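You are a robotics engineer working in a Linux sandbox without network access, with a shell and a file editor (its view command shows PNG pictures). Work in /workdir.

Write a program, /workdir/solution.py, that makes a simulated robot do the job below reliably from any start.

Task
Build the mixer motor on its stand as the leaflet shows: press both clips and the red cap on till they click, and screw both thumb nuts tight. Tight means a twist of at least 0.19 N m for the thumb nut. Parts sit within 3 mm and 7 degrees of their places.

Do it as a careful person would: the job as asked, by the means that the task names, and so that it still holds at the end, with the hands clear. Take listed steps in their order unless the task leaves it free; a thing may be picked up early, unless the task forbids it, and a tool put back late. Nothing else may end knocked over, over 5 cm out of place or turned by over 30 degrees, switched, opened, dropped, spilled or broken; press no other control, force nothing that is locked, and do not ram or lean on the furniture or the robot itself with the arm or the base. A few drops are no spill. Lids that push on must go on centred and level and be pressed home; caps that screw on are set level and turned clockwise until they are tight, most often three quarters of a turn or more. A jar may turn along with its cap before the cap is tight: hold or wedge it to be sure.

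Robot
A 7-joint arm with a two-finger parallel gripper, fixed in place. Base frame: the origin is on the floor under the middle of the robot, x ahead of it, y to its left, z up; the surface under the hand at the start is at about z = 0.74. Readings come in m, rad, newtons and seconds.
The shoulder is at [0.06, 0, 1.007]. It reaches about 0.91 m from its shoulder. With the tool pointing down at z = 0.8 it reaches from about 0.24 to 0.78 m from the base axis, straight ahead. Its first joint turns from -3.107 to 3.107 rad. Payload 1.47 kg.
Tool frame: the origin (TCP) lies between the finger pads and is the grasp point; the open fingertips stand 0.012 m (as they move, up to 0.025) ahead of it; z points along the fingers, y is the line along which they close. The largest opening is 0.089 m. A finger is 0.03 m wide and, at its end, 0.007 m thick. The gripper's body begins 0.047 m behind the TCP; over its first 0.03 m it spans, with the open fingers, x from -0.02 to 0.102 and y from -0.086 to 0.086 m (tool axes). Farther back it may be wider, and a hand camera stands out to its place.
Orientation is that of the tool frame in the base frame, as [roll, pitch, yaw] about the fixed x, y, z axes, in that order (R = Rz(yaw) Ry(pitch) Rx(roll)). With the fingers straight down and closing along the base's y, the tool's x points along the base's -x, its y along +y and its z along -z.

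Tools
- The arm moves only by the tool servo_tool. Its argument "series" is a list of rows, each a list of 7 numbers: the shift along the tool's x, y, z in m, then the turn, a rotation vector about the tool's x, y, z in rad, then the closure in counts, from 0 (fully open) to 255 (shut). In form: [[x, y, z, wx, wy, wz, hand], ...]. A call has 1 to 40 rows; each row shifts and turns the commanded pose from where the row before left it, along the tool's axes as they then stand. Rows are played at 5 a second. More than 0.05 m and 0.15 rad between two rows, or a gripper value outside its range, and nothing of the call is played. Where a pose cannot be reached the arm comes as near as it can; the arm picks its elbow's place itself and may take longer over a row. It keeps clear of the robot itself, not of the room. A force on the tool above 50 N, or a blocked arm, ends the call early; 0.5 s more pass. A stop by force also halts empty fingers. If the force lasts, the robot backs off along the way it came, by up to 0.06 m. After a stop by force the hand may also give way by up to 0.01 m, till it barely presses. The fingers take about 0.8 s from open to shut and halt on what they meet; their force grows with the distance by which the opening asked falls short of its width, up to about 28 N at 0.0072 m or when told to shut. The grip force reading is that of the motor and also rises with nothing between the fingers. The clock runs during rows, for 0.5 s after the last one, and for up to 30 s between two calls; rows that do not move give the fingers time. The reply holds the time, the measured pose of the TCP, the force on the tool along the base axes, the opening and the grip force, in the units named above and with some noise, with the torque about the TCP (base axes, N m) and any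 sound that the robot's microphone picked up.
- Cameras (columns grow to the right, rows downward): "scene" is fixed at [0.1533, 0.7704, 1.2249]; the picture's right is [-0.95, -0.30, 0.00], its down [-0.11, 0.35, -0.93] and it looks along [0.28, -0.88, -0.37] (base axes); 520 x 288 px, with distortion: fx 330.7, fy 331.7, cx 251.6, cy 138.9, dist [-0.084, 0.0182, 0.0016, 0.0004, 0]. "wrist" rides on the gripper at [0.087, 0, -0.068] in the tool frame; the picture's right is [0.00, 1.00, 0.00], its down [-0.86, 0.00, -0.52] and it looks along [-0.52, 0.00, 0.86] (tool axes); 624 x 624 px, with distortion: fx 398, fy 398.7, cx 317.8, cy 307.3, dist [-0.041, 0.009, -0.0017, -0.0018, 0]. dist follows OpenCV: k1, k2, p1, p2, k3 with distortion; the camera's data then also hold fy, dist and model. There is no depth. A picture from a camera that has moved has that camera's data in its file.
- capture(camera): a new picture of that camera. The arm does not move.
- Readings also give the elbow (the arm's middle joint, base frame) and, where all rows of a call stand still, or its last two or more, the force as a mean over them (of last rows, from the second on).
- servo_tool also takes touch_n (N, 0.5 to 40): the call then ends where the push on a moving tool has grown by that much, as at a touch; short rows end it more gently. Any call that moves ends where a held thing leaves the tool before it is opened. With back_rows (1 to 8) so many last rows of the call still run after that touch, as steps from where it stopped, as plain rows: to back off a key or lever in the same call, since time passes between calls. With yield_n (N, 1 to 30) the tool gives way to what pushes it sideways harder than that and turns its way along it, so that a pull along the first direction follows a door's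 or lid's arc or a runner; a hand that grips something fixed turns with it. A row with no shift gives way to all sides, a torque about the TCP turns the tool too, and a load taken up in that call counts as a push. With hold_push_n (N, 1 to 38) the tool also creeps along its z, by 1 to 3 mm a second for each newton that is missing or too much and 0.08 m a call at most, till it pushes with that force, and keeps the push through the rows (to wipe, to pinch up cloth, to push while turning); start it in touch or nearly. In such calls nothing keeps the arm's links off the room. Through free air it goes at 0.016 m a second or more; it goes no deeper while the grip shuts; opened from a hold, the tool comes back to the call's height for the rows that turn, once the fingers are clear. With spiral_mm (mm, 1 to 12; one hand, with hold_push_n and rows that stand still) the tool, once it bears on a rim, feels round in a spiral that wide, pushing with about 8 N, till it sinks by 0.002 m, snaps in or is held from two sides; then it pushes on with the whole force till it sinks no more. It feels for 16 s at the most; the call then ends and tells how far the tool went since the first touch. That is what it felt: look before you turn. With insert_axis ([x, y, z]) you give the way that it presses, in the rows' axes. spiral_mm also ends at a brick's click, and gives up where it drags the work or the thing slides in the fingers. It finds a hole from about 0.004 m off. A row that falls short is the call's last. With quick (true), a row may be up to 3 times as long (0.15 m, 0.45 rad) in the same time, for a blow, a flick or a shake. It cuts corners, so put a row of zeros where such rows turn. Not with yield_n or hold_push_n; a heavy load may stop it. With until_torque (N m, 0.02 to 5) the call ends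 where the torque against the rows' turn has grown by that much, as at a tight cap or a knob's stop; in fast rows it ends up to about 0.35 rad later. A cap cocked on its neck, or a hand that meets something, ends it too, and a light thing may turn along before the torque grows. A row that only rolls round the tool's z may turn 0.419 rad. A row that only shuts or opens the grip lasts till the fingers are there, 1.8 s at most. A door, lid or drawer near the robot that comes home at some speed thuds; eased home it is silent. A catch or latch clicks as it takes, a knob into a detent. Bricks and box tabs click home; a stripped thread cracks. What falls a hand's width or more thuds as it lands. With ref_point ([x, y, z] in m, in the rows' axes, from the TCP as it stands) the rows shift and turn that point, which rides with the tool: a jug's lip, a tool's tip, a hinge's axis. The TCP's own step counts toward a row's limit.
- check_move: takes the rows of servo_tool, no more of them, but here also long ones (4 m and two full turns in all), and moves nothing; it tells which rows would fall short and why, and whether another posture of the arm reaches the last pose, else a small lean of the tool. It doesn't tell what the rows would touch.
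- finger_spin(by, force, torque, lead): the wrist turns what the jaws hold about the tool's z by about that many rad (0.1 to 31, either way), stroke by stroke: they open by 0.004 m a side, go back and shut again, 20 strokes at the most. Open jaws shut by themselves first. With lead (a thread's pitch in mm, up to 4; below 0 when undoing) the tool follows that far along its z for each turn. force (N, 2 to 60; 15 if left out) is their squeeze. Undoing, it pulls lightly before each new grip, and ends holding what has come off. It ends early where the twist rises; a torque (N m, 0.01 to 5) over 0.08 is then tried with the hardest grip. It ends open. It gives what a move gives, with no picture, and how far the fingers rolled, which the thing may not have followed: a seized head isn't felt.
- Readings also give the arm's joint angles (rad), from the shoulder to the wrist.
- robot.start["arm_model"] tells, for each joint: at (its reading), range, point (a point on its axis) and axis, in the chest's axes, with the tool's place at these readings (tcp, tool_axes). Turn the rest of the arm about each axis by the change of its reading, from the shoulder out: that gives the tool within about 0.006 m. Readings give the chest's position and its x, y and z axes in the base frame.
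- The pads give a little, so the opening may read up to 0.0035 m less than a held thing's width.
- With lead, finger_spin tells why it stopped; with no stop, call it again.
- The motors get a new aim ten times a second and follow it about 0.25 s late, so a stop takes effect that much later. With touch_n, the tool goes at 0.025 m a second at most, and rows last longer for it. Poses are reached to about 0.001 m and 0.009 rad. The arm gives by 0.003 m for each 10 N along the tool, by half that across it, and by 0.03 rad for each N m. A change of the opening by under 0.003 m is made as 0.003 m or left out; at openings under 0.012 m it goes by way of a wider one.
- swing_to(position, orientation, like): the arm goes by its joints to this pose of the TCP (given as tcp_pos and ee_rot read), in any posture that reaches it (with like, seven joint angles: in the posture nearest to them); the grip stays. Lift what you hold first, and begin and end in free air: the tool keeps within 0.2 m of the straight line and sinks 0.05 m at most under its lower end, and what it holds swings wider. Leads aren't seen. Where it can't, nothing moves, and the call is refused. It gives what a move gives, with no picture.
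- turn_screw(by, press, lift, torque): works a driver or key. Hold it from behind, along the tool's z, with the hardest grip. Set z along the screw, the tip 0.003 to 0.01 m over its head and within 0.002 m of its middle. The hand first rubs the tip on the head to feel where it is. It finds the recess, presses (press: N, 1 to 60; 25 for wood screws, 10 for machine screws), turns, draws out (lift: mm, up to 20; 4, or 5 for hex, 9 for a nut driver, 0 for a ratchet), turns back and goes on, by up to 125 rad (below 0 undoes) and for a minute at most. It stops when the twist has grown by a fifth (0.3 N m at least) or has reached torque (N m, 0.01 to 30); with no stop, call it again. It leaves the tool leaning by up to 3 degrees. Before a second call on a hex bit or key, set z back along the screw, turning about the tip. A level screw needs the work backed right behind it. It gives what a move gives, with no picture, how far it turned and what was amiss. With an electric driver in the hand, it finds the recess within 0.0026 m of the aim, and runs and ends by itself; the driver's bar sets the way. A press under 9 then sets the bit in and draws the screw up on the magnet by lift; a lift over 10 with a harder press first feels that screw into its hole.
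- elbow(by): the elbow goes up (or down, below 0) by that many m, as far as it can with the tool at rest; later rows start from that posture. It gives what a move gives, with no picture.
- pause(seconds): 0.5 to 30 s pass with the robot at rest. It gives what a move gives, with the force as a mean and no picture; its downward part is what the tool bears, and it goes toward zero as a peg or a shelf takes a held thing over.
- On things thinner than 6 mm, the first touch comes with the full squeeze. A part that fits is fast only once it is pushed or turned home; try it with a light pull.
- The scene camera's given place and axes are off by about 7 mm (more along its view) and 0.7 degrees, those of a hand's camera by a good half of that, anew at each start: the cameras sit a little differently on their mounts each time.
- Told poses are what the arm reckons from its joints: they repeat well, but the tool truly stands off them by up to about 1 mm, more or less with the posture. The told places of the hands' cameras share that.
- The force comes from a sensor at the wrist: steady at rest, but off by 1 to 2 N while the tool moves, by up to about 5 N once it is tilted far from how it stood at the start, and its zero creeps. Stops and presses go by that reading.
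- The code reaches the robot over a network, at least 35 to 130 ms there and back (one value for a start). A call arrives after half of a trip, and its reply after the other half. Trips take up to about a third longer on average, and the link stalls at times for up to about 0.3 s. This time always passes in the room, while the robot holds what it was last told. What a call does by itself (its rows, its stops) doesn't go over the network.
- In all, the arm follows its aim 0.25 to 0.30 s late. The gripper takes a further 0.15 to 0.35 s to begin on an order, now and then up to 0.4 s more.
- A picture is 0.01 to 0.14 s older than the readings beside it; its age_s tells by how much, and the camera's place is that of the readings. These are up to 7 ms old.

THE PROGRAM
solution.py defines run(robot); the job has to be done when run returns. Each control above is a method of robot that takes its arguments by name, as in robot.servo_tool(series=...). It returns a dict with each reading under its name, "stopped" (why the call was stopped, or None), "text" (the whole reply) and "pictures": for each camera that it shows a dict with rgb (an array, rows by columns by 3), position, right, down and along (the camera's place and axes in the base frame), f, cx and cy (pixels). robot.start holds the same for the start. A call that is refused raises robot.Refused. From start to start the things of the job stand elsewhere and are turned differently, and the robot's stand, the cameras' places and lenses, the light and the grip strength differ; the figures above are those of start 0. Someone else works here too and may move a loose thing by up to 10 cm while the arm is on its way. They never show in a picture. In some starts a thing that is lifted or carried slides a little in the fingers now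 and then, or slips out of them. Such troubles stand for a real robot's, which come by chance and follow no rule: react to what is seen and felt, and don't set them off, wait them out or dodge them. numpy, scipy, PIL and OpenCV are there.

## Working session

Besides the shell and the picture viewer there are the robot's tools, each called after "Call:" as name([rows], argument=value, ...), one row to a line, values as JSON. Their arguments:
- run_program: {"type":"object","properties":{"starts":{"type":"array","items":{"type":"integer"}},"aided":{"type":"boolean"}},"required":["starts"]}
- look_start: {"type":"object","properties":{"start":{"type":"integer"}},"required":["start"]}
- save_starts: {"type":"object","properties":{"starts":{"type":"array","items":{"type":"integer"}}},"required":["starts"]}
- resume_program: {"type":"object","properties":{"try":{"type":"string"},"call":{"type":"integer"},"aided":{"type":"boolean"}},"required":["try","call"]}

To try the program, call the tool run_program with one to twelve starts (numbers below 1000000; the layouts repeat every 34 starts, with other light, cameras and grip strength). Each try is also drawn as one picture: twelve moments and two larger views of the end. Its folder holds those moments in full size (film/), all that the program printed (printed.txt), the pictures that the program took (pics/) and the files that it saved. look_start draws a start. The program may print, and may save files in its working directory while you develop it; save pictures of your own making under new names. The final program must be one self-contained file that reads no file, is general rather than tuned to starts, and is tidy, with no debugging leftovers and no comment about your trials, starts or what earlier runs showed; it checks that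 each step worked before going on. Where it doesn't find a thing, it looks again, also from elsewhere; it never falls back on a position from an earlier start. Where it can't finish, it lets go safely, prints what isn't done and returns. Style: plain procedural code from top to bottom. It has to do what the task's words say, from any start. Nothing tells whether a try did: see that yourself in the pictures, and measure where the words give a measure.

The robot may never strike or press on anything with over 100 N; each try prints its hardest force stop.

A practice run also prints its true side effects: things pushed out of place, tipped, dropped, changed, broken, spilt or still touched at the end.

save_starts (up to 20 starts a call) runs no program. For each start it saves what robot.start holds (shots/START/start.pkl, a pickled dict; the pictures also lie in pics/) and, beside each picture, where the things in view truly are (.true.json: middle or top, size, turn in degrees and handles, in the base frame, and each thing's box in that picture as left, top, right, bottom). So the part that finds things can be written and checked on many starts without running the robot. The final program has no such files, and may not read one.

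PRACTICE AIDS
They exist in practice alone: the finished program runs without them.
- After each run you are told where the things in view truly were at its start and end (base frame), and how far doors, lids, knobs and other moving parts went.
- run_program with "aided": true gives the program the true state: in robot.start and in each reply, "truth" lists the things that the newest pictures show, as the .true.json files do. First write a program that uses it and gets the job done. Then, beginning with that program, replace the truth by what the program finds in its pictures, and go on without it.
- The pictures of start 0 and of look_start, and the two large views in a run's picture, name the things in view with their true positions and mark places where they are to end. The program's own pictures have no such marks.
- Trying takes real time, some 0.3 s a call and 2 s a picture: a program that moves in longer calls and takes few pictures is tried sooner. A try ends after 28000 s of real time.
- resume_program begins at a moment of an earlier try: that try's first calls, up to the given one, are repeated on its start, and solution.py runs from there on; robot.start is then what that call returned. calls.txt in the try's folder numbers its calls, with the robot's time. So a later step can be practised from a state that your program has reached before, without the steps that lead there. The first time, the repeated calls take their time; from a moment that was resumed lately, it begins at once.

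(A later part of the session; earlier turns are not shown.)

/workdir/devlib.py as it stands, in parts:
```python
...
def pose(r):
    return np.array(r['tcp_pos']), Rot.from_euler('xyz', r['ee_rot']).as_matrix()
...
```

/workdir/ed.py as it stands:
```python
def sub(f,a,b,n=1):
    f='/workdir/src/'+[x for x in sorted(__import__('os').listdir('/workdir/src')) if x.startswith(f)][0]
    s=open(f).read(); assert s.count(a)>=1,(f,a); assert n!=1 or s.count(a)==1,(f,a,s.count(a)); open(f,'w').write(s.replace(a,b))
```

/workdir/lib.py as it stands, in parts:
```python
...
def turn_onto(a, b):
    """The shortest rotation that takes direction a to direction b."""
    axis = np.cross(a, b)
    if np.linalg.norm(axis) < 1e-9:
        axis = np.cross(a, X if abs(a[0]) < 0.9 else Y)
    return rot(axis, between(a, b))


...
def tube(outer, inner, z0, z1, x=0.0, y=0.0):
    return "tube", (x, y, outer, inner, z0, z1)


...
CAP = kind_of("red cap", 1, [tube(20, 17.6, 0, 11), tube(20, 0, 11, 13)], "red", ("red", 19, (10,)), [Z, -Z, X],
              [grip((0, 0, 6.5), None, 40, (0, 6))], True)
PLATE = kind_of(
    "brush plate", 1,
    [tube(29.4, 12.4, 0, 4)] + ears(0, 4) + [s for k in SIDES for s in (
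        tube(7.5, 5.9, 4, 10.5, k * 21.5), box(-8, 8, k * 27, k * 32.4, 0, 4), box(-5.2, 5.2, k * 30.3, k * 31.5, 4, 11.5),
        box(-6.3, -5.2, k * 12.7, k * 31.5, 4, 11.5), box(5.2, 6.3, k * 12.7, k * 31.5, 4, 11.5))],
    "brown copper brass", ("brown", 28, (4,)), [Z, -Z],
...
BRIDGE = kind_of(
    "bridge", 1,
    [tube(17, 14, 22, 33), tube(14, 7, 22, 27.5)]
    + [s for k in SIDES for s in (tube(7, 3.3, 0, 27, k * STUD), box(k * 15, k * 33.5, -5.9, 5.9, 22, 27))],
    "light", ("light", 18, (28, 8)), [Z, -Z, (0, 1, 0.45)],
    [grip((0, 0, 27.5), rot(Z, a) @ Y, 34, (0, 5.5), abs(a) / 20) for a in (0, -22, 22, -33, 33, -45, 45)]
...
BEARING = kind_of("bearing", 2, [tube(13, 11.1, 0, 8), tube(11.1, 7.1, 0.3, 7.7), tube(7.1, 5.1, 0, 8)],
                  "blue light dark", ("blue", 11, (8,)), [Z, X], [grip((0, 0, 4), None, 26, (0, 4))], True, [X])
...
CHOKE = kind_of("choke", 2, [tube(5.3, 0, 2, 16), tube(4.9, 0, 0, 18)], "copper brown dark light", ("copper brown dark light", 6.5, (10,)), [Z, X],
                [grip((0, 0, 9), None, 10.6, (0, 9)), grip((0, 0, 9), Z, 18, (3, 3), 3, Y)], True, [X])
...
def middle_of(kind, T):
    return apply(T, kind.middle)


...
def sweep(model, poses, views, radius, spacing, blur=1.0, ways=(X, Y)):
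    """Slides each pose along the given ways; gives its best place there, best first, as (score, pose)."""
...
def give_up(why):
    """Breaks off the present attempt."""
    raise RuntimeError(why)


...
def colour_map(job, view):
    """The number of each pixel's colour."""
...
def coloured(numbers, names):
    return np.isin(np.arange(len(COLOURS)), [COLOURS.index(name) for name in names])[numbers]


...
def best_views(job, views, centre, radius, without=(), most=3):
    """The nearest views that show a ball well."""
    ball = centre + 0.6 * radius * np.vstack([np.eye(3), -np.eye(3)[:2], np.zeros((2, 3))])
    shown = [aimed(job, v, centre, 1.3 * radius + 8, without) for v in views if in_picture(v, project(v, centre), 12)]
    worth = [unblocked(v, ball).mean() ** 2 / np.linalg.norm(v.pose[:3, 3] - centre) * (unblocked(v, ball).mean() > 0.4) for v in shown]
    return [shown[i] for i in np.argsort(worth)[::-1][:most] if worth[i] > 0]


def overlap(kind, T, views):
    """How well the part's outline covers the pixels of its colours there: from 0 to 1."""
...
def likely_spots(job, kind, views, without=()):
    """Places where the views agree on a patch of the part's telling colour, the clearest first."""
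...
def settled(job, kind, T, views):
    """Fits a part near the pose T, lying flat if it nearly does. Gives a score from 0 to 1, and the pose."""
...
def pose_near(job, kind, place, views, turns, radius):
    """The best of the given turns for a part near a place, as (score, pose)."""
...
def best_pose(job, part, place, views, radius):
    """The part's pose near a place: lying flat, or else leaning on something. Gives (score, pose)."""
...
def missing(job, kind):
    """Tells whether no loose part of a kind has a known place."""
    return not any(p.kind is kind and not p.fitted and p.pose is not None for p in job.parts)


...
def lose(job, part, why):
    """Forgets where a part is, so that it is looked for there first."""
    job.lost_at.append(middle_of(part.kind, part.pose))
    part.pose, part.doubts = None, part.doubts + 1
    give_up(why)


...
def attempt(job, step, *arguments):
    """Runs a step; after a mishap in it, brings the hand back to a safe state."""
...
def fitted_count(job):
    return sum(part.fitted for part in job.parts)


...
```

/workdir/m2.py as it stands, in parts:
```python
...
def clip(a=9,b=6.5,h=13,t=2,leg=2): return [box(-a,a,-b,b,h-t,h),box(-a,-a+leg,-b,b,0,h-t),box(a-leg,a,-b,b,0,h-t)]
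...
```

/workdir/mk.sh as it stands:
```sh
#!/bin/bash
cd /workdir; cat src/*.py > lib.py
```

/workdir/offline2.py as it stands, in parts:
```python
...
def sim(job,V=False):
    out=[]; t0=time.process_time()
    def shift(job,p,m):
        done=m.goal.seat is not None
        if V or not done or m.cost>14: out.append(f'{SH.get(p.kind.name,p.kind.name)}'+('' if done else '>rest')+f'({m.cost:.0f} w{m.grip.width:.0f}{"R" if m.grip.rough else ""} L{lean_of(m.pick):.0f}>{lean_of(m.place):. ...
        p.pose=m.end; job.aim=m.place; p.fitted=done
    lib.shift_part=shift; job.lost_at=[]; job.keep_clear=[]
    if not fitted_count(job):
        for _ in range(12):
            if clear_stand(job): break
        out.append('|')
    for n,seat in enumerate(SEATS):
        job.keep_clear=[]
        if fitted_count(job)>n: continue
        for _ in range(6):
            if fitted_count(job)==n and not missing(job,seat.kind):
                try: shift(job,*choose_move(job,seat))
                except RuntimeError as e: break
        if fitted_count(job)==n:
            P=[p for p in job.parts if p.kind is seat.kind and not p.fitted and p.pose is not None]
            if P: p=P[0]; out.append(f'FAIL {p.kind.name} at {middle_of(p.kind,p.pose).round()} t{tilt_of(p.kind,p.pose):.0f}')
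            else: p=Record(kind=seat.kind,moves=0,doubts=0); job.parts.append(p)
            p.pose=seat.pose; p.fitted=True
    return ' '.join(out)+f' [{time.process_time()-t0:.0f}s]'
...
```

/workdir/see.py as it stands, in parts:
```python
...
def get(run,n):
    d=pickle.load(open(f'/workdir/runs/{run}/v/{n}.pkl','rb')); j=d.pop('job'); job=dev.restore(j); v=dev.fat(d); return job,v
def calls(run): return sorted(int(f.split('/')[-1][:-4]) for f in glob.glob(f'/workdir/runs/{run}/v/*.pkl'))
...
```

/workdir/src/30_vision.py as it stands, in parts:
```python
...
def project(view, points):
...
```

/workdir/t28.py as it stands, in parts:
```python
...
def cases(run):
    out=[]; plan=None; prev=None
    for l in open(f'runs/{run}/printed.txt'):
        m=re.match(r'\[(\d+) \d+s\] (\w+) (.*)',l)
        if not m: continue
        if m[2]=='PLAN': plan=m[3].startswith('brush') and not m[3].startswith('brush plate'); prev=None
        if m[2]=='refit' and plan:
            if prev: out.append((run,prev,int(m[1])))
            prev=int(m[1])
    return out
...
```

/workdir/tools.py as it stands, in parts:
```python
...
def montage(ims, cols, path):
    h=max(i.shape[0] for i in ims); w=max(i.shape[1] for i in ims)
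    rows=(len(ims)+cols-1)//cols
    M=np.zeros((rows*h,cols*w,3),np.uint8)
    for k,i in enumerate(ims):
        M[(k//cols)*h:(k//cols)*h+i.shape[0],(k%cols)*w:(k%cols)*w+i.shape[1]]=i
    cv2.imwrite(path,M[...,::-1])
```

```bash
cd /workdir; W=2600 python sm.py 023
```

```text
023_start36 [] DROP armature[0.98455831,-0.11843055,-0.12891525],[-13.11135563,-56.0593453,19.23345642],'T[-0. !the air baffle is no longer where it was. forget@76:choke ?[96] REFUSED swing_to it found no way there; nothing moved DROP airbaffle[0.00000003,0.00000002,1.],[-43.68794083,54.23149383,14.73775921],'T[-0.2,0.1,-0. !a pose is out of reach. ?[176] REFUSED swing_to it found no way there; nothing moved DROP stator[0.56026413,0.82831309,-0.00123535],[-57.55527616,37.84947158,28.87834122],'T[-0.1,- ?[218] REFUSED swing_to it found no way there; nothing moved DROP collar[0.00000001,0.00000002,1.],[-83.53575043,25.73559574,8.97448805],'T[-0.1,0.1,-0.6]ti ?[264] REFUSED swing_to it found no way there; nothing moved DROP brushplate[0.00000001,0.,1.],[51.23561504,61.38105982,5.86001865],'T[-0.9,-0.8,-0.5]' ?[315] REFUSED swing_to it found no way there; nothing moved DROP bridge[0.00000001,0.91192151,0.41036466],[-7.84668225,67.56122735,13.5931616],'T[-1.4,-0.7 !a pose is out of reach. ?[443] REFUSED swing_to it found no way there; nothing moved DROP redcap[0.,0.,1.],[-16.18671606,30.80162268,6.42697907],'T[-0.3,-0.8,-0.,]' |1 armat@486(c18 L35>62) ?[500] REFUSED swing_to it found no way there; nothing moved yield@511:17.37 yield@520:8.25  spiral@521:[-1.94 -0.4 -0.65] resync@524:[-3.04 0.78 -1.1 ] insp@528:0.35/0.36 T[-0.3, -0.4, -0.4] |3 stato@553>rest(c18 L55>35) hold[0.27, 0.54, -2.06, 0.06, 0.56, -7.73, 1.39] stato@572 insp@595:0.63/0.64 T[-0.3, -0.4, -0.6, 180.0] |4 colla@595 insp@618:0.74/0.74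 T[-0.3, -0.4, -0.6, 180.0] |5 plate@618 yield@637:0.69  |6 choke@642 yield@663:0.53  resync@666:[ 0. 0. -2.7] 0.11 |9 brush@719>rest brush@738 |10 clip@763 pressT17 |11 clip@802 pressT15 |12 bridg@838(c21 L10>56) !the bridge is no longer where it was. bridg@905(c20 L10>56) ?[916] REFUSED swing_to it found no way there; nothing moved |13 beari@930 yield@949:0.12  resync@952:[ 0.99 0.14 -2.08] |14 cap@956 yield@975:2.78  pressT13 |15 nut@993 yield@1011:-0.59 spin20z185 spin16z183 spin9z182 spin0z182 |16 nut@1020 yield@1038:-1.15 spin18z184 spin16z182 spin4z182 END 17 1851s 

023_start37 [] forget@47:bearing forget@75:choke DROP armature[0.9909055,-0.03856354,-0.12891523],[-26.00749808,46.32411415,18.67158514],'T[1.1, !a pose is out of reach. DROP stator[0.00509687,-0.00250151,0.99998388],[-6.35823278,53.67117342,27.27122981],'T[0.5,-0. !a pose is out of reach. ?[322] REFUSED swing_to it found no way there; nothing moved DROP brushplate[-0.,0.00000001,1.],[18.46051226,77.33546346,5.79295269],'T[0.7,-0.8,-0.6]' !the bridge is no longer where it was. ?[368] REFUSED swing_to it found no way there; nothing moved DROP bridge[-0.03601677,0.00553526,-0.99933586],[9.01020607,91.76954059,18.32112065],'T[1.1,-1. ?[401] REFUSED swing_to it found no way there; nothing moved DROP redcap[-0.,-0.,1.],[-12.9833204,-25.56291865,6.81433527],'T[1.1,-0.8,-0.6]tilt180' |0 beari@418(c17 L50>50) ?[433] REFUSED swing_to it found no way there; nothing moved |1 armat@450>rest armat@472(c18 L40>57) ?[486] REFUSED swing_to it found no way there; nothing moved yield@498:8.79  yield@508:-0.21 resync@511:[ 0.6 -0. -1.8] 0. |5 plate@584 insp@610:0.52/0.68 T[0.1, -0.4, -0.6] |9 brush@681 yield@700:5.52  yield@708:5.06  spiral@709:[-0.24 -0.55 -0.24 resync@712:[-0. -1.8 -3.7] 0. |10 clip@716 pressT14 |11 clip@750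 pressT15 |12 bridg@786>rest(c20 L35>63) !the bridge is no longer where it was. resync@796:[ 1.7 0.4 -0.41] 0 bridg@816>rest(c18 L40>59) ?[829] REFUSED swing_to it found no way there; nothing moved !the bridge was not found. END 12 3084s 

023_start66 [] DROP armature[0.98806102,0.08435807,-0.12891526],[11.64974756,-40.67823986,19.12251793],'T[0.1, ?[63] REFUSED swing_to it found no way there; nothing moved DROP airbaffle[0.554844,0.83195104,-0.0023663],[-24.22349924,80.69964972,29.14354566],'T[0.4,-0 ?[92] REFUSED swing_to it found no way there; nothing moved ~thud, thud DROP statorNone ?[207] REFUSED swing_to it found no way there; nothing moved DROP collar[0.,0.,1.],[55.73766589,21.61066533,9.29570846],'T[-0.5,-0.4,-0.1]' blocked@245:[0.26 0.45 4.56] [ !something is in the way of the fingers at the  ?[282] REFUSED swing_to it found no way there; nothing moved DROP brushplate[0.,-0.,1.],[30.11477146,53.21470224,6.3173451],'T[-0.6,0.4,-0.1]' ?[323] REFUSED swing_to it found no way there; nothing moved resync@327:[1.31 0.56 0.96] 0 DROP bridge[-0.00000001,0.00000002,-1.],[-44.98168222,63.90250888,16.73976566],'T[-0.1,-0.6,-0. ?[369] REFUSED swing_to it found no way there; nothing moved ~thud, thud DROP redcapNone |1 armat@498(c18 L35>62) hold[0.36, 0.37, 0.06, -0.01, 0.14, 0.1, -0.38] insp@532:0.37/0.41 T[-0.9, 0.7, 0.4] |2 baffl@532>rest(c16 L50>40) baffl@550 insp@574:0.72/0.72 T[-0.9, -0.7, 0.2, 180.0] |3 !the stator was not found. END 3 2531s 

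023_start67 [] !the armature has slipped. forget@72:choke !a pose is out of reach. ?[185] REFUSED swing_to it found no way there; nothing moved ~thud forget@214:choke DROP airbaffleNone forget@323:brush plate DROP stator[-0.00000002,0.00000002,1.],[60.00407208,108.40297949,27.08217971],'T[-0.7,-0.2,-0.2 !a pose is out of reach. forget@387:choke ?[399] REFUSED swing_to it found no way there; nothing moved DROP collar[-0.,0.00000001,1.],[61.67293618,8.16777122,9.04516841],'T[-0.3,0.4,-0.2]' ?[448] REFUSED swing_to it found no way there; nothing moved DROP brushplate[0.,-0.,1.],[38.55162267,36.22651418,6.20897062],'T[-0.7,-0.6,-0.3]' !a pose is out of reach. forget@551:choke !a pose is out of reach. forget@587:choke !a pose is out of reach. ?[634] REFUSED swing_to it found no way there; nothing moved forget@657:choke DROP redcap[-0.,-0.,1.],[4.76180449,-21.92470263,6.53877046],'T[-0.6,0.5,-0.4]tilt180' |1 armat@682>rest hold[0.25, 0.47, -3.27, 0.1, 4.82, 5.87, -0.0] armat@705(c18 L40>57) ?[719] REFUSED swing_to it found no way there; nothing moved lift@730:28.94 !there is no room for the hand to set the armat armat@881(c18 L35>62) ?[895] REFUSED swing_to it found no way there; nothing moved |2 !the air baffle was not found. forget@1003:choke !the air baffle was not found. forget@1079:choke !the air baffle was not found. forget@1158:choke !the air baffle was not found. forget@1234:choke !the air baffle was not found. forget@1309:choke !the air baffle was not found. forget@1615:choke !the air baffle was not found. forget@1692:choke !the air baffle was not found. forget@1847:choke !the air baffle was not found. forget@1924:choke !the air baffle was not found. END 2 3244s 
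```

```bash
cd /workdir && awk '/checkpoint 12/{f=1} f' runs/023_start37/printed.txt | head -32 | cut -c1-175; echo; awk '/checkpoint 12/{f=1} f' runs/023_start36/printed.txt | head -22 | cut -c1-175; cat see.py
```

```text
== checkpoint 12 at call 786
[786 1210s] PLAN bridge 19.67 w 14 lean 35 63 lift 1.13 [-240.78 -100.25   23.04]
[791 1218s] refit 0.18 [3.94 2.63] [393.6  102.96  16.49] 180.0 T[11.5,-5.4,-1.3] tilt180
Trying again: the bridge is no longer where it was.
[796 1227s] resync [ 1.7   0.4  -0.41] 0.0
[801 1234s] find bridge [0.66] [[404.0, 98.0, 17.0]]
[816 1251s] PLAN bridge 18.26 w 14 lean 40 59 lift 0.12 [-240.78 -100.25   23.06]
[821 1262s] refit 0.49 [0.45 0.02] [404.14  97.78  16.89] 180.0 T[1.,-0.2,-1.7] tilt180
[823 1263s] refit 0.42 [0.42 0.15] [404.03  97.89  17.03] 180.0 T[1.1,-0.3,-1.8] tilt180
[826 1267s] grip 14.1 14 27.7 [-0.5  0.4  0.1] [-0.31 -0.04 -0.04]
[829] REFUSED swing_to it found no way there; nothing moved
[833 1281s] hold 0.59 0.6 [ 0.06 -0.08 -0.53] [-0.15 -0.01] T[1.1,1.1,-1.7] tilt81
[835 1284s] set -1.31 False [-0.15  0.22] [-241.05 -100.08   22.04]
[843 1297s] find bridge [0.37 0.   0.2  0.   0.  ] []
[847 1306s] find bridge [0.   0.42 0.   0.19 0.  ] [[-231.0, -91.0, 23.0]]
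[859 1325s] find bridge [0.38 0.21 0.   0.17 0.13] []
[863 1337s] find bridge [0.27 0.21 0.   0.17 0.  ] []
[890 1374s] find bridge [0.26 0.19 0.   0.15 0.  ] []
[896 1388s] find bridge [0.3  0.19 0.   0.   0.16] []
[926 1430s] find bridge [0.19 0.3  0.   0.   0.  ] []
[932 1448s] find bridge [0.19 0.4  0.   0.   0.  ] [[-229.0, -87.0, 26.0]]
Trying again: the bridge was not found.
[947 1471s] find bridge [0.31 0.22 0.21 0.21 0.  ] []
[951 1484s] find bridge [0.29 0.16 0.18 0.21 0.  ] []
[978 1523s] find bridge [0.29 0.19 0.16 0.   0.  ] []
[985 1539s] find bridge [0.34 0.21 0.   0.18 0.  ] []
[1016 1581s] find bridge [0.21 0.34 0.   0.18 0.  ] []
[1022 1598s] find bridge [0.23 0.42 0.   0.   0.18] [[-229.0, -87.0, 26.0]]
Trying again: the bridge was not found.
[1037 1619s] find bridge [0.37 0.2  0.16 0.   0.13] []
[1041 1630s] find bridge [0.22 0.17 0.16 0.   0.  ] []
[1068 1666s] find bridge [0.25 0.17 0.   0.   0.  ] []

== checkpoint 12 at call 838
[838 1225s] PLAN bridge 20.92 w 34 lean 10 56 lift 0.0 seat
[842 1230s] refit 0.39 [1.24 0.  ] [345.55 122.6   13.1 ] 65.77 T[-0.8,0.3,-0.7] tilt65
Trying again: the bridge is no longer where it was.
[850 1241s] find bridge [0.2  0.21 0.4  0.   0.  ] [[346.0, 119.0, 13.0]]
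[854 1250s] find bridge [0.38 0.2  0.   0.   0.  ] []
[868 1270s] find bridge [0.21 0.   0.29 0.   0.  ] []
[872 1281s] find bridge [0.39 0.   0.   0.18 0.  ] []
[901 1321s] find bridge [0.42 0.   0.   0.16 0.  ] [[346.0, 123.0, 13.0]]
[905 1330s] find bridge [0.47 0.   0.   0.   0.18] [[346.0, 124.0, 14.0]]
[905 1330s] PLAN bridge 20.37 w 34 lean 10 56 lift 0.0 seat
[908 1337s] refit 0.39 [0.79 0.17] [346.22 122.97  13.12] 65.77 T[-1.5,-0.1,-0.7] tilt65
[910 1338s] refit 0.49 [0.82 0.05] [346.12 123.04  12.95] 65.77 T[-1.4,-0.2,-0.6] tilt65
[913 1343s] grip 34.0 34 27.8 [-0.2  0.1  1.2] [-0.08 -0.36  0.32]
[916] REFUSED swing_to it found no way there; nothing moved
[923 1358s] hold 0.57 0.58 [-0.1  -0.1  -0.24] [-0.1  -0.13] T[-0.7,0.1,-0.4] tilt1
[923 1358s] host 0.35 [0.14 0.1  0.15] 0.0
[925 1362s] set -0.1 True [-0.6  -0.74] [ -0.53  -0.62 110.06]
[930 1366s] host 0.29 [ 0.03  0.08 -0.1 ] -0.0
[930 1366s] inspect 0.47 0.49 [-0.34 -0.98  0.34] 2.67 true T[-0.3,-0.4,-0.1]
== checkpoint 13 at call 930
[930 1366s] PLAN bearing 6.48 w 26 lean 0 0 lift 3.7 seat
"""see.py run call[:what[:half]] ...  -> tmp/see.png ; what = kind name prefix (last fitted/held), 'stand', or 'raw'"""
from lib import *; from tools import *; from measure import overlay; import dev,sys,glob
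def get(run,n):
    d=pickle.load(open(f'/workdir/runs/{run}/v/{n}.pkl','rb')); j=d.pop('job'); job=dev.restore(j); v=dev.fat(d); return job,v
def calls(run): return sorted(int(f.split('/')[-1][:-4]) for f in glob.glob(f'/workdir/runs/{run}/v/*.pkl'))
if __name__=='__main__':
    ims=[]; run=sys.argv[1]; size=400
    for a in sys.argv[2:]:
        if '_start' in a: run=a; continue
        a=a.split(':'); job,v=get(run,int(a[0])); what=a[1] if len(a)>1 else 'raw'
        if what=='raw': ims.append(cv2.resize(v.rgb,(size,size),interpolation=cv2.INTER_AREA)); continue
        plain=what.endswith('-'); what=what.rstrip('-')
        if what=='stand': m,T,c,r=STAND,np.eye(4),70*Z,90; w=[STAND]
        else:
            P=[p for p in job.parts if what in p.kind.name and p.pose is not None]
            pose=lambda p: v.tool@job.in_hand if p is job.held else p.pose
            p=min(P,key=lambda p: np.linalg.norm(middle_of(p.kind,pose(p))-apply(v.tool,(0,0,40)))); m,T=p.kind.model,pose(p); c,r=middle_of(p.kind,T),p.kind.radius; w=[p]
        half=float(a[2]) if len(a)>2 else r*1.25
        v2=aimed(job,v,c,1.3*r+8,w); h=half*398/np.linalg.norm(c-v.pose[:3,3])
        if plain:
            k=size/(2*h); o=project(v,c)-h; ims.append(cv2.warpAffine(v.rgb,np.array([[k,0,-k*o[0]],[0,k,-k*o[1]]]),(size,size),flags=cv2.INTER_CUBIC))
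        else: ims.append(overlay(v2,[(m,T)],project(v,c),h,size))
    montage(ims,min(len(ims),3),'/workdir/tmp/see.png')
```

```bash
cd /workdir && export OMP_NUM_THREADS=1; cat > t35.py <<'E'
from see import *
ims=[]
def crop(run,n,c,half=60,size=330):
    job,v=get(run,n); c=np.array(c,float); h=half*398/np.linalg.norm(c-v.pose[:3,3]); k=size/(2*h); o=project(v,c)-h
    colour_map(job,v); pal=np.array([(0,90,0),(255,255,255),(140,70,20),(255,120,0),(220,200,0),(255,0,0),(0,0,255),(0,0,0)],np.uint8)
    M=np.array([[k,0,-k*o[0]],[0,k,-k*o[1]]])
    return cv2.warpAffine(v.rgb,M,(size,size),flags=cv2.INTER_CUBIC),cv2.warpAffine(pal[v.colours],M,(size,size),flags=cv2.INTER_NEAREST)
if __name__=='__main__':
    A=[crop('023_start37',847,(-235,-92,20)),crop('023_start36',842,(345,122,13)),crop('023_start36',910,(345,122,13))]
    montage([a[0] for a in A]+[a[1] for a in A],3,'tmp/see.png')
E
python t35.py; sed -n '/^def nearest_edges/,/^def edge_field/p' src/30_vision.py
```

```text
def nearest_edges(view, pixels, normals, reach):
    """Offset, along each normal, of the clearest edge near a pixel, and how sure that edge is."""
    steps = np.arange(-reach - 1, reach + 1.01, 0.5)
    line = pixels[:, None] + normals[:, None] * steps[:, None]
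    along = (normals[:, ::-1] * [1, -1])[:, None]
    profile = (sample(view.tone, line) + sample(view.tone, line + along) + sample(view.tone, line - along)) / 3
    slope = np.sqrt(((profile[:, 2:] - profile[:, :-2]) ** 2).mean(-1))
    left, middle, right, steps = slope[:, :-2], slope[:, 1:-1], slope[:, 2:], steps[2:-2]
    sure = middle ** 2 / (middle ** 2 + 5.0 ** 2) * ((middle >= left) & (middle > right))
    best = np.argmax(sure * middle ** 0.3 * np.exp(-0.8 * (steps / reach) ** 2), 1)
    rows = np.arange(len(best))
    a, b, c = left[rows, best], middle[rows, best], right[rows, best]
    return steps[best] + 0.25 * np.clip((a - c) / np.minimum(a - 2 * b + c, -1e-6), -1, 1), sure[rows, best]


def nudged(T, step):
    """T moved by a shift (mm) and a turn (degrees) about its own origin, both in base axes."""
    return frame(T[:3, 3] + step[:3], cv2.Rodrigues(np.radians(step[3:]))[0] @ T[:3, :3])


def edge_equations(view, T, P, W, reach):
    """How each edge pixel moves with the pose, how far it has to move, and its weight."""
    pixels, normals = edge_pixels(view, T, P, W)
    offset, sure = nearest_edges(view, pixels, normals, reach)
    world = apply(T, P)
    by_shift = np.stack([((project(view, world + 0.1 * e) - pixels) * normals).sum(1) * 10 for e in np.eye(3)], 1)
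    by_turn = np.radians(np.cross(world - T[:3, 3], by_shift))
    return np.c_[by_shift, by_turn], offset, sure


def fit(model, T, views, slack, reaches=(5, 4, 3, 2, 2), axes=None, pivot=(0, 0, 0)):
    """Moves the pose T till the model's edges lie on the pictures' edges.

    slack is the doubt in T: three shifts and three turns about the pivot, along `axes` if these are given.
    Returns the pose and the share of the edge points that found an edge.
    """
    both = np.kron(np.eye(2), np.eye(3) if axes is None else axes)
    prior = both @ np.diag(3 / np.maximum(np.array(slack, float), 1e-3) ** 2) @ both.T
    moved, match, edges = np.zeros(6), 0.0, []
    for turn, reach in enumerate(reaches):
        if turn % 2 == 0:
            edges = [(view, *seen_edges(model, T, view)) for view in views]
        found = [edge_equations(view, T @ frame(pivot), P - pivot, W, reach) for view, P, W in edges if len(P)]
        if not found:
            return T, 0.0
        J, offset, sure = (np.concatenate(column) for column in zip(*found))
        step = np.zeros(6)
        for width in (0.6, 0.4, 0.3):
            weight = sure / (1 + ((offset - J @ step) / (width * reach)) ** 2) ** 2
            step = np.linalg.solve(J.T * weight @ J + prior, J.T * weight @ offset - prior @ moved)
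        T, moved = nudged(T @ frame(pivot), step) @ inverse(frame(pivot)), moved + step
        match = np.sum(sure * np.exp(-0.5 * ((offset - J @ step) / 0.8) ** 2)) / (len(sure) + 5)
    return T, match


def edge_field(view, blur):
```

View /workdir/tmp/see.png

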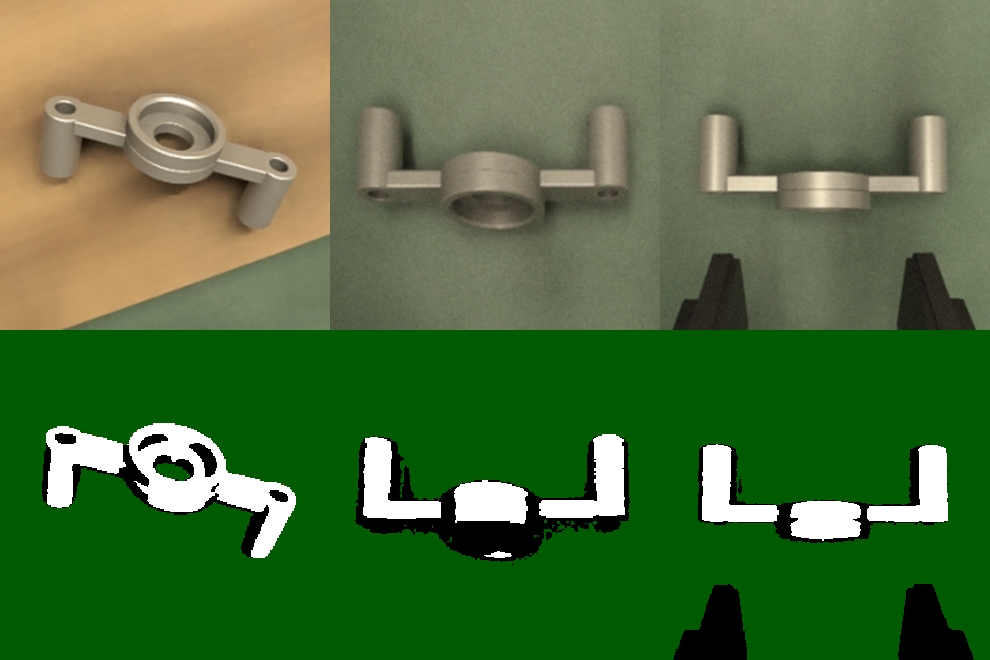

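```bash
cd /workdir && export OMP_NUM_THREADS=1; grep -B3 "DROPPED red cap" runs/023_start{37,67,36}/printed.txt | cut -c1-170; cat > t36.py <<'E'
from t35 import *
def last(run,n,k=2): return [c for c in calls(run) if c<=n][-k:]
import re
A=[]
for run in ('023_start37','023_start67','023_start36'):
    L=open(f'runs/{run}/printed.txt').read().splitlines(); i=[i for i,l in enumerate(L) if 'DROPPED red cap' in l][0]
    l=[l for l in L[:i] if 'find red cap' in l][-1]; n=int(l[1:].split()[0]); c=eval(l[l.index('[['):])[0]
    A.append([crop(run,m,c,30,250)[0] for m in last(run,n)]); print(run,last(run,n),c)
montage([a[0] for a in A]+[a[1] for a in A],3,'tmp/see.png')
E
python t36.py
```

```text
runs/023_start37/printed.txt-[398 680s] grip 39.2 40 27.8 [-0.6  0.2  0.4] [-0.05  0.05  0.3 ]
runs/023_start37/printed.txt-[401] REFUSED swing_to it found no way there; nothing moved
runs/023_start37/printed.txt-[418 710s] find red cap [0.87] [[333.0, -26.0, 7.0]]
runs/023_start37/printed.txt:[418 710s] DROPPED red cap (array([-0., -0.,  1.]), array([-12.9833204 , -25.56291865,   6.81433527]), 'T[1.1,-0.8,-0.6] tilt180')
--
runs/023_start67/printed.txt-[657 1126s] forget choke
runs/023_start67/printed.txt-[657 1126s] find air baffle [0. 0. 0. 0. 0.] []
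runs/023_start67/printed.txt-[657 1126s] find choke [0. 0. 0. 0. 0.] []
runs/023_start67/printed.txt:[657 1126s] DROPPED red cap (array([-0., -0.,  1.]), array([  4.76180449, -21.92470263,   6.53877046]), 'T[-0.6,0.5,-0.4] tilt180')
--
runs/023_start36/printed.txt-[440 730s] grip 39.9 40 27.7 [-0.2  0.1  1. ] [ 0.   -0.05  0.37]
runs/023_start36/printed.txt-[443] REFUSED swing_to it found no way there; nothing moved
runs/023_start36/printed.txt-[460 762s] find red cap [0.79] [[-86.0, -121.0, 6.0]]
runs/023_start36/printed.txt:[460 762s] DROPPED red cap (array([0., 0., 1.]), array([-16.18671606,  30.80162268,   6.42697907]), 'T[-0.3,-0.8,-0.,]')
023_start37 [413, 418] [333.0, -26.0, 7.0]
023_start67 [643, 645] [-289.0, -118.0, 16.0]
023_start36 [455, 460] [-86.0, -121.0, 6.0]
```

View /workdir/tmp/see.png

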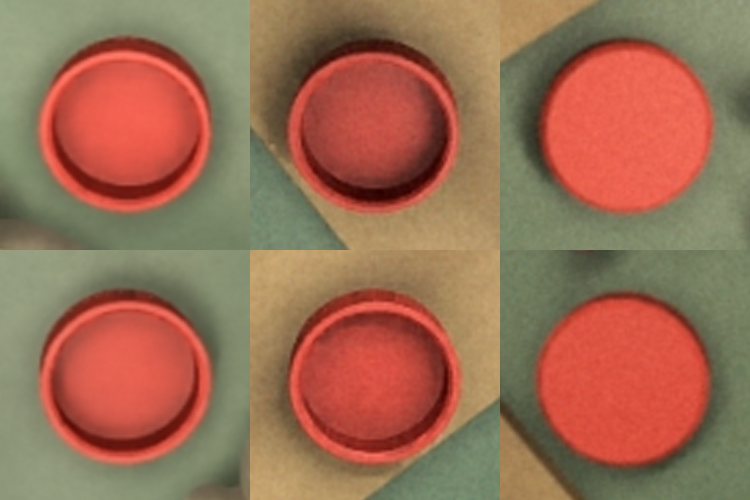

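```bash
cd /workdir && export OMP_NUM_THREADS=1; python - <<'E'
from ed import sub
sub('45','''        painted = coloured(numbers, kind.colours)
''','''        painted = coloured(numbers, kind.colours) | inside & coloured(numbers, ["dark"] * (kind.colours == ["light"]))
''')
E
./mk.sh; cat > t37.py <<'E'
from see import *
def views(run,ns):
    G=[get(run,n) for n in ns]; job=G[-1][0]; return job,[g[1] for g in G]
def part_of(job,kind):
    p=[p for p in job.parts if p.kind is kind][0]; p.pose=None; return p
if __name__=='__main__':
  for run,ns,c in (('023_start37',[413,418],[333,-26,7]),('023_start67',[643,645],[-289,-118,16]),('023_start36',[455,460],[-86,-121,6])):
    job,V=views(run,ns); p=part_of(job,CAP); c=np.array(c,float); S=best_views(job,V,c,21,[p])
    print(run,[round(pose_near(job,CAP,c,S,[turn_onto(u,Z)],8)[0],2) for u in (Z,-Z)])
  for run,ns,c in (('023_start37',[843,847],[-235,-92,23]),('023_start36',[842],[345,122,13]),('023_start36',[908,910],[345,122,13])):
    job,V=views(run,ns); p=part_of(job,BRIDGE); c=np.array(c,float)
    s,T=best_pose(job,p,c,V,10); S=best_views(job,V,c,45,[p]); print(run,round(s,2),middle_of(BRIDGE,T).round(),T[2,:3].round(2),round(overlap(BRIDGE,T,S),2),[x.round().tolist() for x in likely_spots(job,BRIDGE,V)[:3]])
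E
python t37.py; cat t12.py | head -30
```

```text
023_start37 [np.float64(0.87), np.float64(0.82)]
023_start67 [np.float64(0.85), np.float64(0.82)]
023_start36 [np.float64(0.79), np.float64(0.59)]
023_start37 0.72 [-234.  -90.   23.] [0.   0.91 0.41] 0.88 [[-228.0, -85.0, 18.0], [-320.0, -205.0, 28.0], [-264.0, -65.0, 18.0]]
023_start36 0.54 [346. 123.  13.] [0.   0.91 0.41] 0.86 [[348.0, 167.0, 8.0], [348.0, 87.0, 8.0], [336.0, 119.0, 8.0]]
023_start36 0.61 [346. 123.  13.] [0.   0.91 0.41] 0.9 [[348.0, 87.0, 8.0], [344.0, 163.0, 8.0], [340.0, 119.0, 8.0]]
from data import *
import time,sys
from multiprocessing import Pool
SH={'red cap':'cap','brush plate':'plate','air baffle':'baffle','thumb nut':'nut'}
def one(s):
    job,V=survey(s); t0=time.process_time()
    for v in V: place_view(job,v)
    job.mat=mat_colour(V[-6:]); job.log=[]
    job.board=find_fixture(BOARD,BOARD_NEAR,V,25); job.leaflet=find_fixture(LEAFLET_FOOT,LEAFLET_NEAR,V,75); job.floor=fixture_map(job); t1=time.process_time()
    job.parts=[Record(kind=k,pose=None,fitted=False,score=0) for k in KINDS for _ in range(k.count)]
    find_parts(job,V); out=f'{s} board {job.board[:2,3].round()} leaf {job.leaflet[:2,3].round()} t={t1-t0:.0f}+{time.process_time()-t1:.0f} '
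    TH=things(s,job); log=dict(job.log)
    for p in job.parts:
        n=SH.get(p.kind.name,p.kind.name)
        if p.pose is None: out+=f'\n   MISSING {n} {log[p.kind.name]}'; continue
        c=middle_of(p.kind,p.pose); C=[t for t in TH if t.name==n]
        t=min(C,key=lambda t:np.linalg.norm(t.c-c)) if C else None; tilt=between(p.pose[:3,2],Z)
        if t is None or (np.linalg.norm(t.c-c)>20 and len(C)<p.kind.count):
            if p.score<.6: out+=f'\n   unknown {n} {c.round()} {p.score:.2f}'
            continue
        dt=min(abs(tilt-t.tilt),abs(180-tilt-t.tilt) if len(p.kind.same)>2 or n in('bearing','choke') else 999)
        if np.linalg.norm(t.c-c)>2.5 or dt>8 or p.score<.6: out+=f'\n   {n} err {(c-t.c).round(1)} tilt {tilt:.0f}/{t.tilt} {np.array(log[p.kind.name])}'
    fp={n:sorted(l)[::-1][[k.count for k in KINDS if k.name==n][0]:] for n,l in log.items()}
    out+='\n   false '+' '.join(f'{n}:{l[0]}' for n,l in fp.items() if l and l[0]>.4)
    pickle.dump((job.board,job.leaflet,[p.pose for p in job.parts]),open(f'tmp/found{s}.pkl','wb'))
    return out
if __name__=='__main__':
    for o in Pool(2).imap(one,[int(a) for a in sys.argv[1:]] or sorted(surveys())): print(o,flush=True)
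```

```bash
cd /workdir && export OMP_NUM_THREADS=1; python - <<'E'
from ed import sub
sub('45','''            results.append((np.sqrt(match * overlap(kind, flat, views)), flat))
''','''            hollow_shows = kind is CAP and flat[2, 2] < -0.9
            results.append((np.sqrt(match * overlap(kind, flat, views)) + 0.12 * hollow_shows, flat))
''')
sub('20',"anchor=Z * (top / 2 if top < 100 else 100)","anchor=Z * (anchor or top / 2)")
sub('20',"soft=(), poised=()):","soft=(), poised=(), anchor=None):")
sub('20','''    flips: half turns that leave it the same."""''','''    flips: half turns that leave it the same; anchor: where on its axis the telling colour is."""''')
sub('20',"tube(10, 0, 89, 97)])","tube(10, 0, 89, 97)], anchor=100)")
sub('20',"poised=[(0, 1, 0.15)])","poised=[(0, 1, 0.15)], anchor=25)")
E
./mk.sh; grep -h forget runs/02[0-3]*/printed.txt | awk '{print $4,$5}' | sort | uniq -c; cat > t38.py <<'E'
from t37 import *; from t35 import crop
ims=[]
for run,n,kind in (('023_start36',76,CHOKE),('023_start37',47,BEARING),('023_start37',75,CHOKE),('023_start67',72,CHOKE),('023_start67',214,CHOKE),('023_start67',323,PLATE)):
    C=[c for c in calls(run) if c<=n]; L=open(f'runs/{run}/printed.txt').read()
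    import re; prev=max([int(m) for m in re.findall(r'\[(\d+) \d+s\]',L) if int(m)<n]); ns=[c for c in C if c>prev]
    job,V=views(run,ns)
    for part in job.parts:
        if part.kind is kind and part.pose is not None:
            S=best_views(job,V,middle_of(kind,part.pose),kind.radius,[part])
            if S:
                s,T=settled(job,kind,sweep(kind.model,[part.pose],S,2,1)[0][1],S)
                if s<0.35:
                    c=middle_of(kind,part.pose); print(run,n,len(ns),c.round(),round(s,2),round(overlap(kind,part.pose,S),2),[round(np.linalg.norm(v.pose[:3,3]-c)) for v in S])
                    m=[k for k,v in zip(ns,V) if np.allclose(v.pose,S[0].pose)][0]; ims.append(crop(run,m,c,30 if kind is not PLATE else 60,170))
montage([a[0] for a in ims]+[a[1] for a in ims],len(ims),'tmp/see.png')
E
python t38.py
```

```text
      1 bearing 
      1 bridge 
      1 brush plate
     17 choke 
023_start36 76 6 [-354.  115.    9.] 0.0 0.0 [291]
023_start37 47 2 [-333.   16.   14.] 0.06 0.14 [257, 272]
023_start37 75 6 [-69.  65.   9.] 0.0 0.0 [292]
023_start67 72 6 [-86.  69.   9.] 0.0 0.0 [294]
023_start67 214 6 [-85.  69.   9.] 0.0 0.0 [293]
023_start67 323 2 [284. -38.   7.] 0.16 0.13 [256, 285]
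```

View /workdir/tmp/see.png

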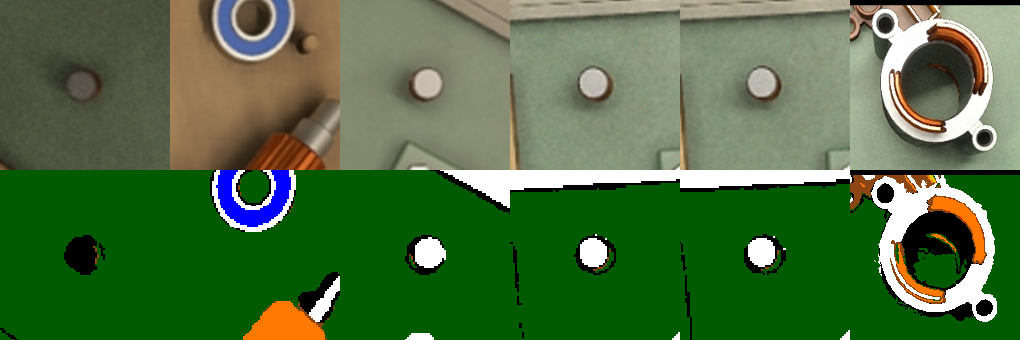

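```bash
cd /workdir && export OMP_NUM_THREADS=1; python - <<'E'
from ed import sub
sub('45',"    return both / either * min(telling / (0.06 * either), 1)\n","    return both / either * np.clip(telling / (0.06 * either), 0.25 * (kind is CHOKE), 1)\n")
sub('80','''    if missing(job, seat.kind):
        give_up(f"the {seat.kind.name} was not found")
''','''    if missing(job, seat.kind):
        job.patience -= 5
        give_up(f"the {seat.kind.name} was not found")
''')
sub('80','''        job.keep_clear = []
        for _ in range(14):
            if fitted_count(job) == number:
                attempt(job, work_on, seat)
''','''        job.keep_clear, job.patience = [], 16
        while fitted_count(job) == number and job.patience > 0:
            job.patience -= 1
            attempt(job, work_on, seat)
''')
sub('60','''    give_up(f"no way was found to take the {seat.kind.name}")
''','''    job.patience -= 3
    lose(job, wanted[0], f"no way was found to take the {seat.kind.name}")
''')
E
./mk.sh; python t38.py; sed -i 's/job.lost_at=\[\]; job.keep_clear=\[\]/job.lost_at=[]; job.keep_clear=[]; job.patience=9; lib.lose=lambda j,p,w: give_up(w)/' offline2.py; cp exp_main.py solution.py
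```

```text
023_start36 76 6 [-354.  115.    9.] 0.29 0.15 [291]
023_start37 47 2 [-333.   16.   14.] 0.06 0.14 [257, 272]
023_start37 75 6 [-69.  65.   9.] 0.27 0.15 [292]
023_start67 72 6 [-86.  69.   9.] 0.3 0.15 [294]
023_start67 214 6 [-85.  69.   9.] 0.3 0.14 [293]
023_start67 323 2 [284. -38.   7.] 0.16 0.13 [256, 285]
```

Call:
run_program(starts=[58,59,60,61,62,63,64,65,38,43,53,55], aided=true)

```text
start 58: the program ran to its end; ended at 939 s after 506 calls; force stops 0; side effects: none; picture: runs/024_start58/film.png
truly, at the start (base frame, m): motor bearing middle [0.391, 0.295, 0.749], turned 179.0 degrees; motor bearing middle [0.481, 0.557, 0.744], turned -5.0 degrees; mixer armature middle [0.425, 0.346, 0.819], turned 149.0 degrees; air baffle middle [0.565, 0.12, 0.755], turned -64.0 degrees; wound stator middle [0.677, 0.172, 0.767], turned 41.0 degrees; insulating collar middle [0.636, 0.015, 0.749], turned 128.0 degrees; brush plate middle [0.745, -0.032, 0.746], turned 44.0 degrees; motor brush middle [0.342, 0.268, 0.748], turned 128.0 degrees; copper choke middle [0.215, 0.44, 0.758], turned 92.0 degrees; motor brush middle [0.49, 0.251, 0.748], turned -168.0 degrees; copper choke middle [0.204, 0.53, 0.749], turned 60.0 degrees; bearing bridge middle [0.775, 0.135, 0.757], turned -1.0 degrees; thumb nut middle [0.194, 0.394, 0.754], turned -50.0 degrees; brush clip middle [0.304, 0.544, 0.755], turned -168.0 degrees; thumb nut middle [0.528, 0.625, 0.754], turned 174.0 degrees; bearing cap middle [0.253, 0.355, 0.747], turned -117.0 degrees
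truly, at the end (base frame, m): mixer armature middle [0.551, 0.304, 0.817], turned 149.0 degrees; air baffle middle [0.552, 0.304, 0.777], turned 135.0 degrees; wound stator middle [0.552, 0.304, 0.81], turned -45.0 degrees; insulating collar middle [0.552, 0.304, 0.837], turned 135.0 degrees; brush plate middle [0.552, 0.304, 0.852], turned -45.0 degrees; motor brush middle [0.566, 0.319, 0.859], turned 135.0 degrees; motor brush middle [0.537, 0.29, 0.859], turned 135.0 degrees; bearing bridge middle [0.551, 0.304, 0.867], turned -45.0 degrees; brush clip middle [0.537, 0.29, 0.863], turned 135.0 degrees; thumb nut middle [0.578, 0.277, 0.892], turned -79.0 degrees; brush clip middle [0.567, 0.319, 0.863], turned 135.0 degrees; thumb nut middle [0.525, 0.331, 0.892], turned 141.0 degrees; bearing cap middle [0.551, 0.304, 0.885], turned -102.0 degrees; motor leaflet middle [0.712, 0.42, 0.873], turned -45.0 degrees; motor parts board middle [0.354, 0.453, 0.753], turned -45.0 degrees
                                                                                                                                                                                                                                                                                                                                                                                                                                                                                                                                                                                                                                                                                                                                                                                                                                                                                                                                                                                                                                                                                                                                                                                                                                                                                                                                                                                                                                                   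                                                                                                                                                                                                                                                                                                                                                                                                                                                                                                                                                                                                                                                                                                                                                                                                                                                                                                                                                                                                                                                                                                                                               .

start 59: the program ran to its end; ended at 1021 s after 556 calls; force stops 0; side effects: none; picture: runs/024_start59/film.png
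truly, at the start (base frame, m): motor bearing middle [0.297, 0.332, 0.744], turned 67.0 degrees; motor bearing middle [0.49, 0.282, 0.748], turned 109.0 degrees; mixer armature middle [0.331, 0.669, 0.81], turned 4.0 degrees; air baffle middle [0.397, 0.225, 0.755], turned -24.0 degrees; wound stator middle [0.595, 0.188, 0.767], turned 155.0 degrees; insulating collar middle [0.537, -0.003, 0.749], turned 28.0 degrees; brush plate middle [0.501, 0.13, 0.746], turned 45.0 degrees; motor brush middle [0.341, 0.354, 0.748], turned -132.0 degrees; copper choke middle [0.217, 0.515, 0.758], turned -98.0 degrees; motor brush middle [0.211, 0.665, 0.748], turned 36.0 degrees; copper choke middle [0.131, 0.402, 0.749], turned -26.0 degrees; bearing bridge middle [0.746, 0.13, 0.757], turned 115.0 degrees; brush clip middle [0.394, 0.367, 0.752], turned -66.0 degrees; thumb nut middle [0.335, 0.287, 0.754], turned -20.0 degrees; brush clip middle [0.356, 0.321, 0.746], turned 134.0 degrees; thumb nut middle [0.475, 0.371, 0.76], turned 108.0 degrees
truly, at the end (base frame, m): mixer armature middle [0.445, 0.34, 0.817], turned 3.0 degrees; air baffle middle [0.445, 0.339, 0.777], turned 135.0 degrees; wound stator middle [0.445, 0.34, 0.81], turned 135.0 degrees; insulating collar middle [0.445, 0.34, 0.837], turned -45.0 degrees; brush plate middle [0.445, 0.34, 0.852], turned 135.0 degrees; motor brush middle [0.43, 0.325, 0.859], turned -45.0 degrees; motor brush middle [0.46, 0.354, 0.859], turned -45.0 degrees; bearing bridge middle [0.446, 0.339, 0.867], turned 135.0 degrees; brush clip middle [0.43, 0.325, 0.863], turned -46.0 degrees; thumb nut middle [0.419, 0.366, 0.892], turned -55.0 degrees; brush clip middle [0.46, 0.355, 0.863], turned 135.0 degrees; thumb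 nut middle [0.472, 0.313, 0.892], turned 79.0 degrees; bearing cap middle [0.446, 0.339, 0.885], turned 109.0 degrees; motor leaflet middle [0.593, 0.459, 0.873], turned -45.0 degrees; motor parts board middle [0.247, 0.488, 0.753], turned -45.0 degrees
                                                                                                                                                                                                                                                                                                                                                                                                                                                                                                                                                                                                                                                                                                                                                                                                                                                                                                                                                                                                                                                                                                                                                                                                                                                                                                                                                                                                                                                                                                                                                                                                                                                                                                                                                                                                                                                                                                                                                                                                                                                                                                                                                                                                                                 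                                                                                                                                                                                                                                                                                                                                                                 .

start 60: the program ran to its end; ended at 1113 s after 638 calls; force stops 0; side effects: none; picture: runs/024_start60/film.png
truly, at the start (base frame, m): motor bearing middle [0.366, 0.537, 0.749], turned -87.0 degrees; motor bearing middle [0.419, 0.18, 0.744], turned -138.0 degrees; mixer armature middle [0.489, 0.262, 0.816], turned -40.0 degrees; air baffle middle [0.58, 0.032, 0.755], turned -43.0 degrees; wound stator middle [0.647, 0.155, 0.767], turned 33.0 degrees; insulating collar middle [0.708, 0.091, 0.749], turned 45.0 degrees; brush plate middle [0.72, -0.059, 0.746], turned -82.0 degrees; motor brush middle [0.234, 0.337, 0.748], turned -134.0 degrees; motor brush middle [0.226, 0.411, 0.757], turned -72.0 degrees; bearing bridge middle [0.807, 0.045, 0.757], turned 143.0 degrees; brush clip middle [0.142, 0.377, 0.746], turned 14.0 degrees; thumb nut middle [0.536, 0.364, 0.754], turned -113.0 degrees; brush clip middle [0.468, 0.076, 0.746], turned -128.0 degrees; thumb nut middle [0.334, 0.484, 0.763], turned -132.0 degrees; bearing cap middle [0.247, 0.515, 0.747], turned -143.0 degrees
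truly, at the end (base frame, m): brush plate middle [0.552, 0.233, 0.852], turned -45.0 degrees; motor brush middle [0.537, 0.219, 0.859], turned 135.0 degrees; bearing bridge middle [0.552, 0.234, 0.867], turned 135.0 degrees; brush clip middle [0.567, 0.248, 0.863], turned -44.0 degrees; thumb nut middle [0.525, 0.26, 0.892], turned -42.0 degrees; brush clip middle [0.537, 0.219, 0.863], turned -45.0 degrees; thumb nut middle [0.578, 0.206, 0.892], turned -163.0 degrees; bearing cap middle [0.552, 0.234, 0.885], turned -130.0 degrees; motor leaflet middle [0.691, 0.367, 0.873], turned -44.0 degrees; motor parts board middle [0.353, 0.382, 0.753], turned -45.0 degrees
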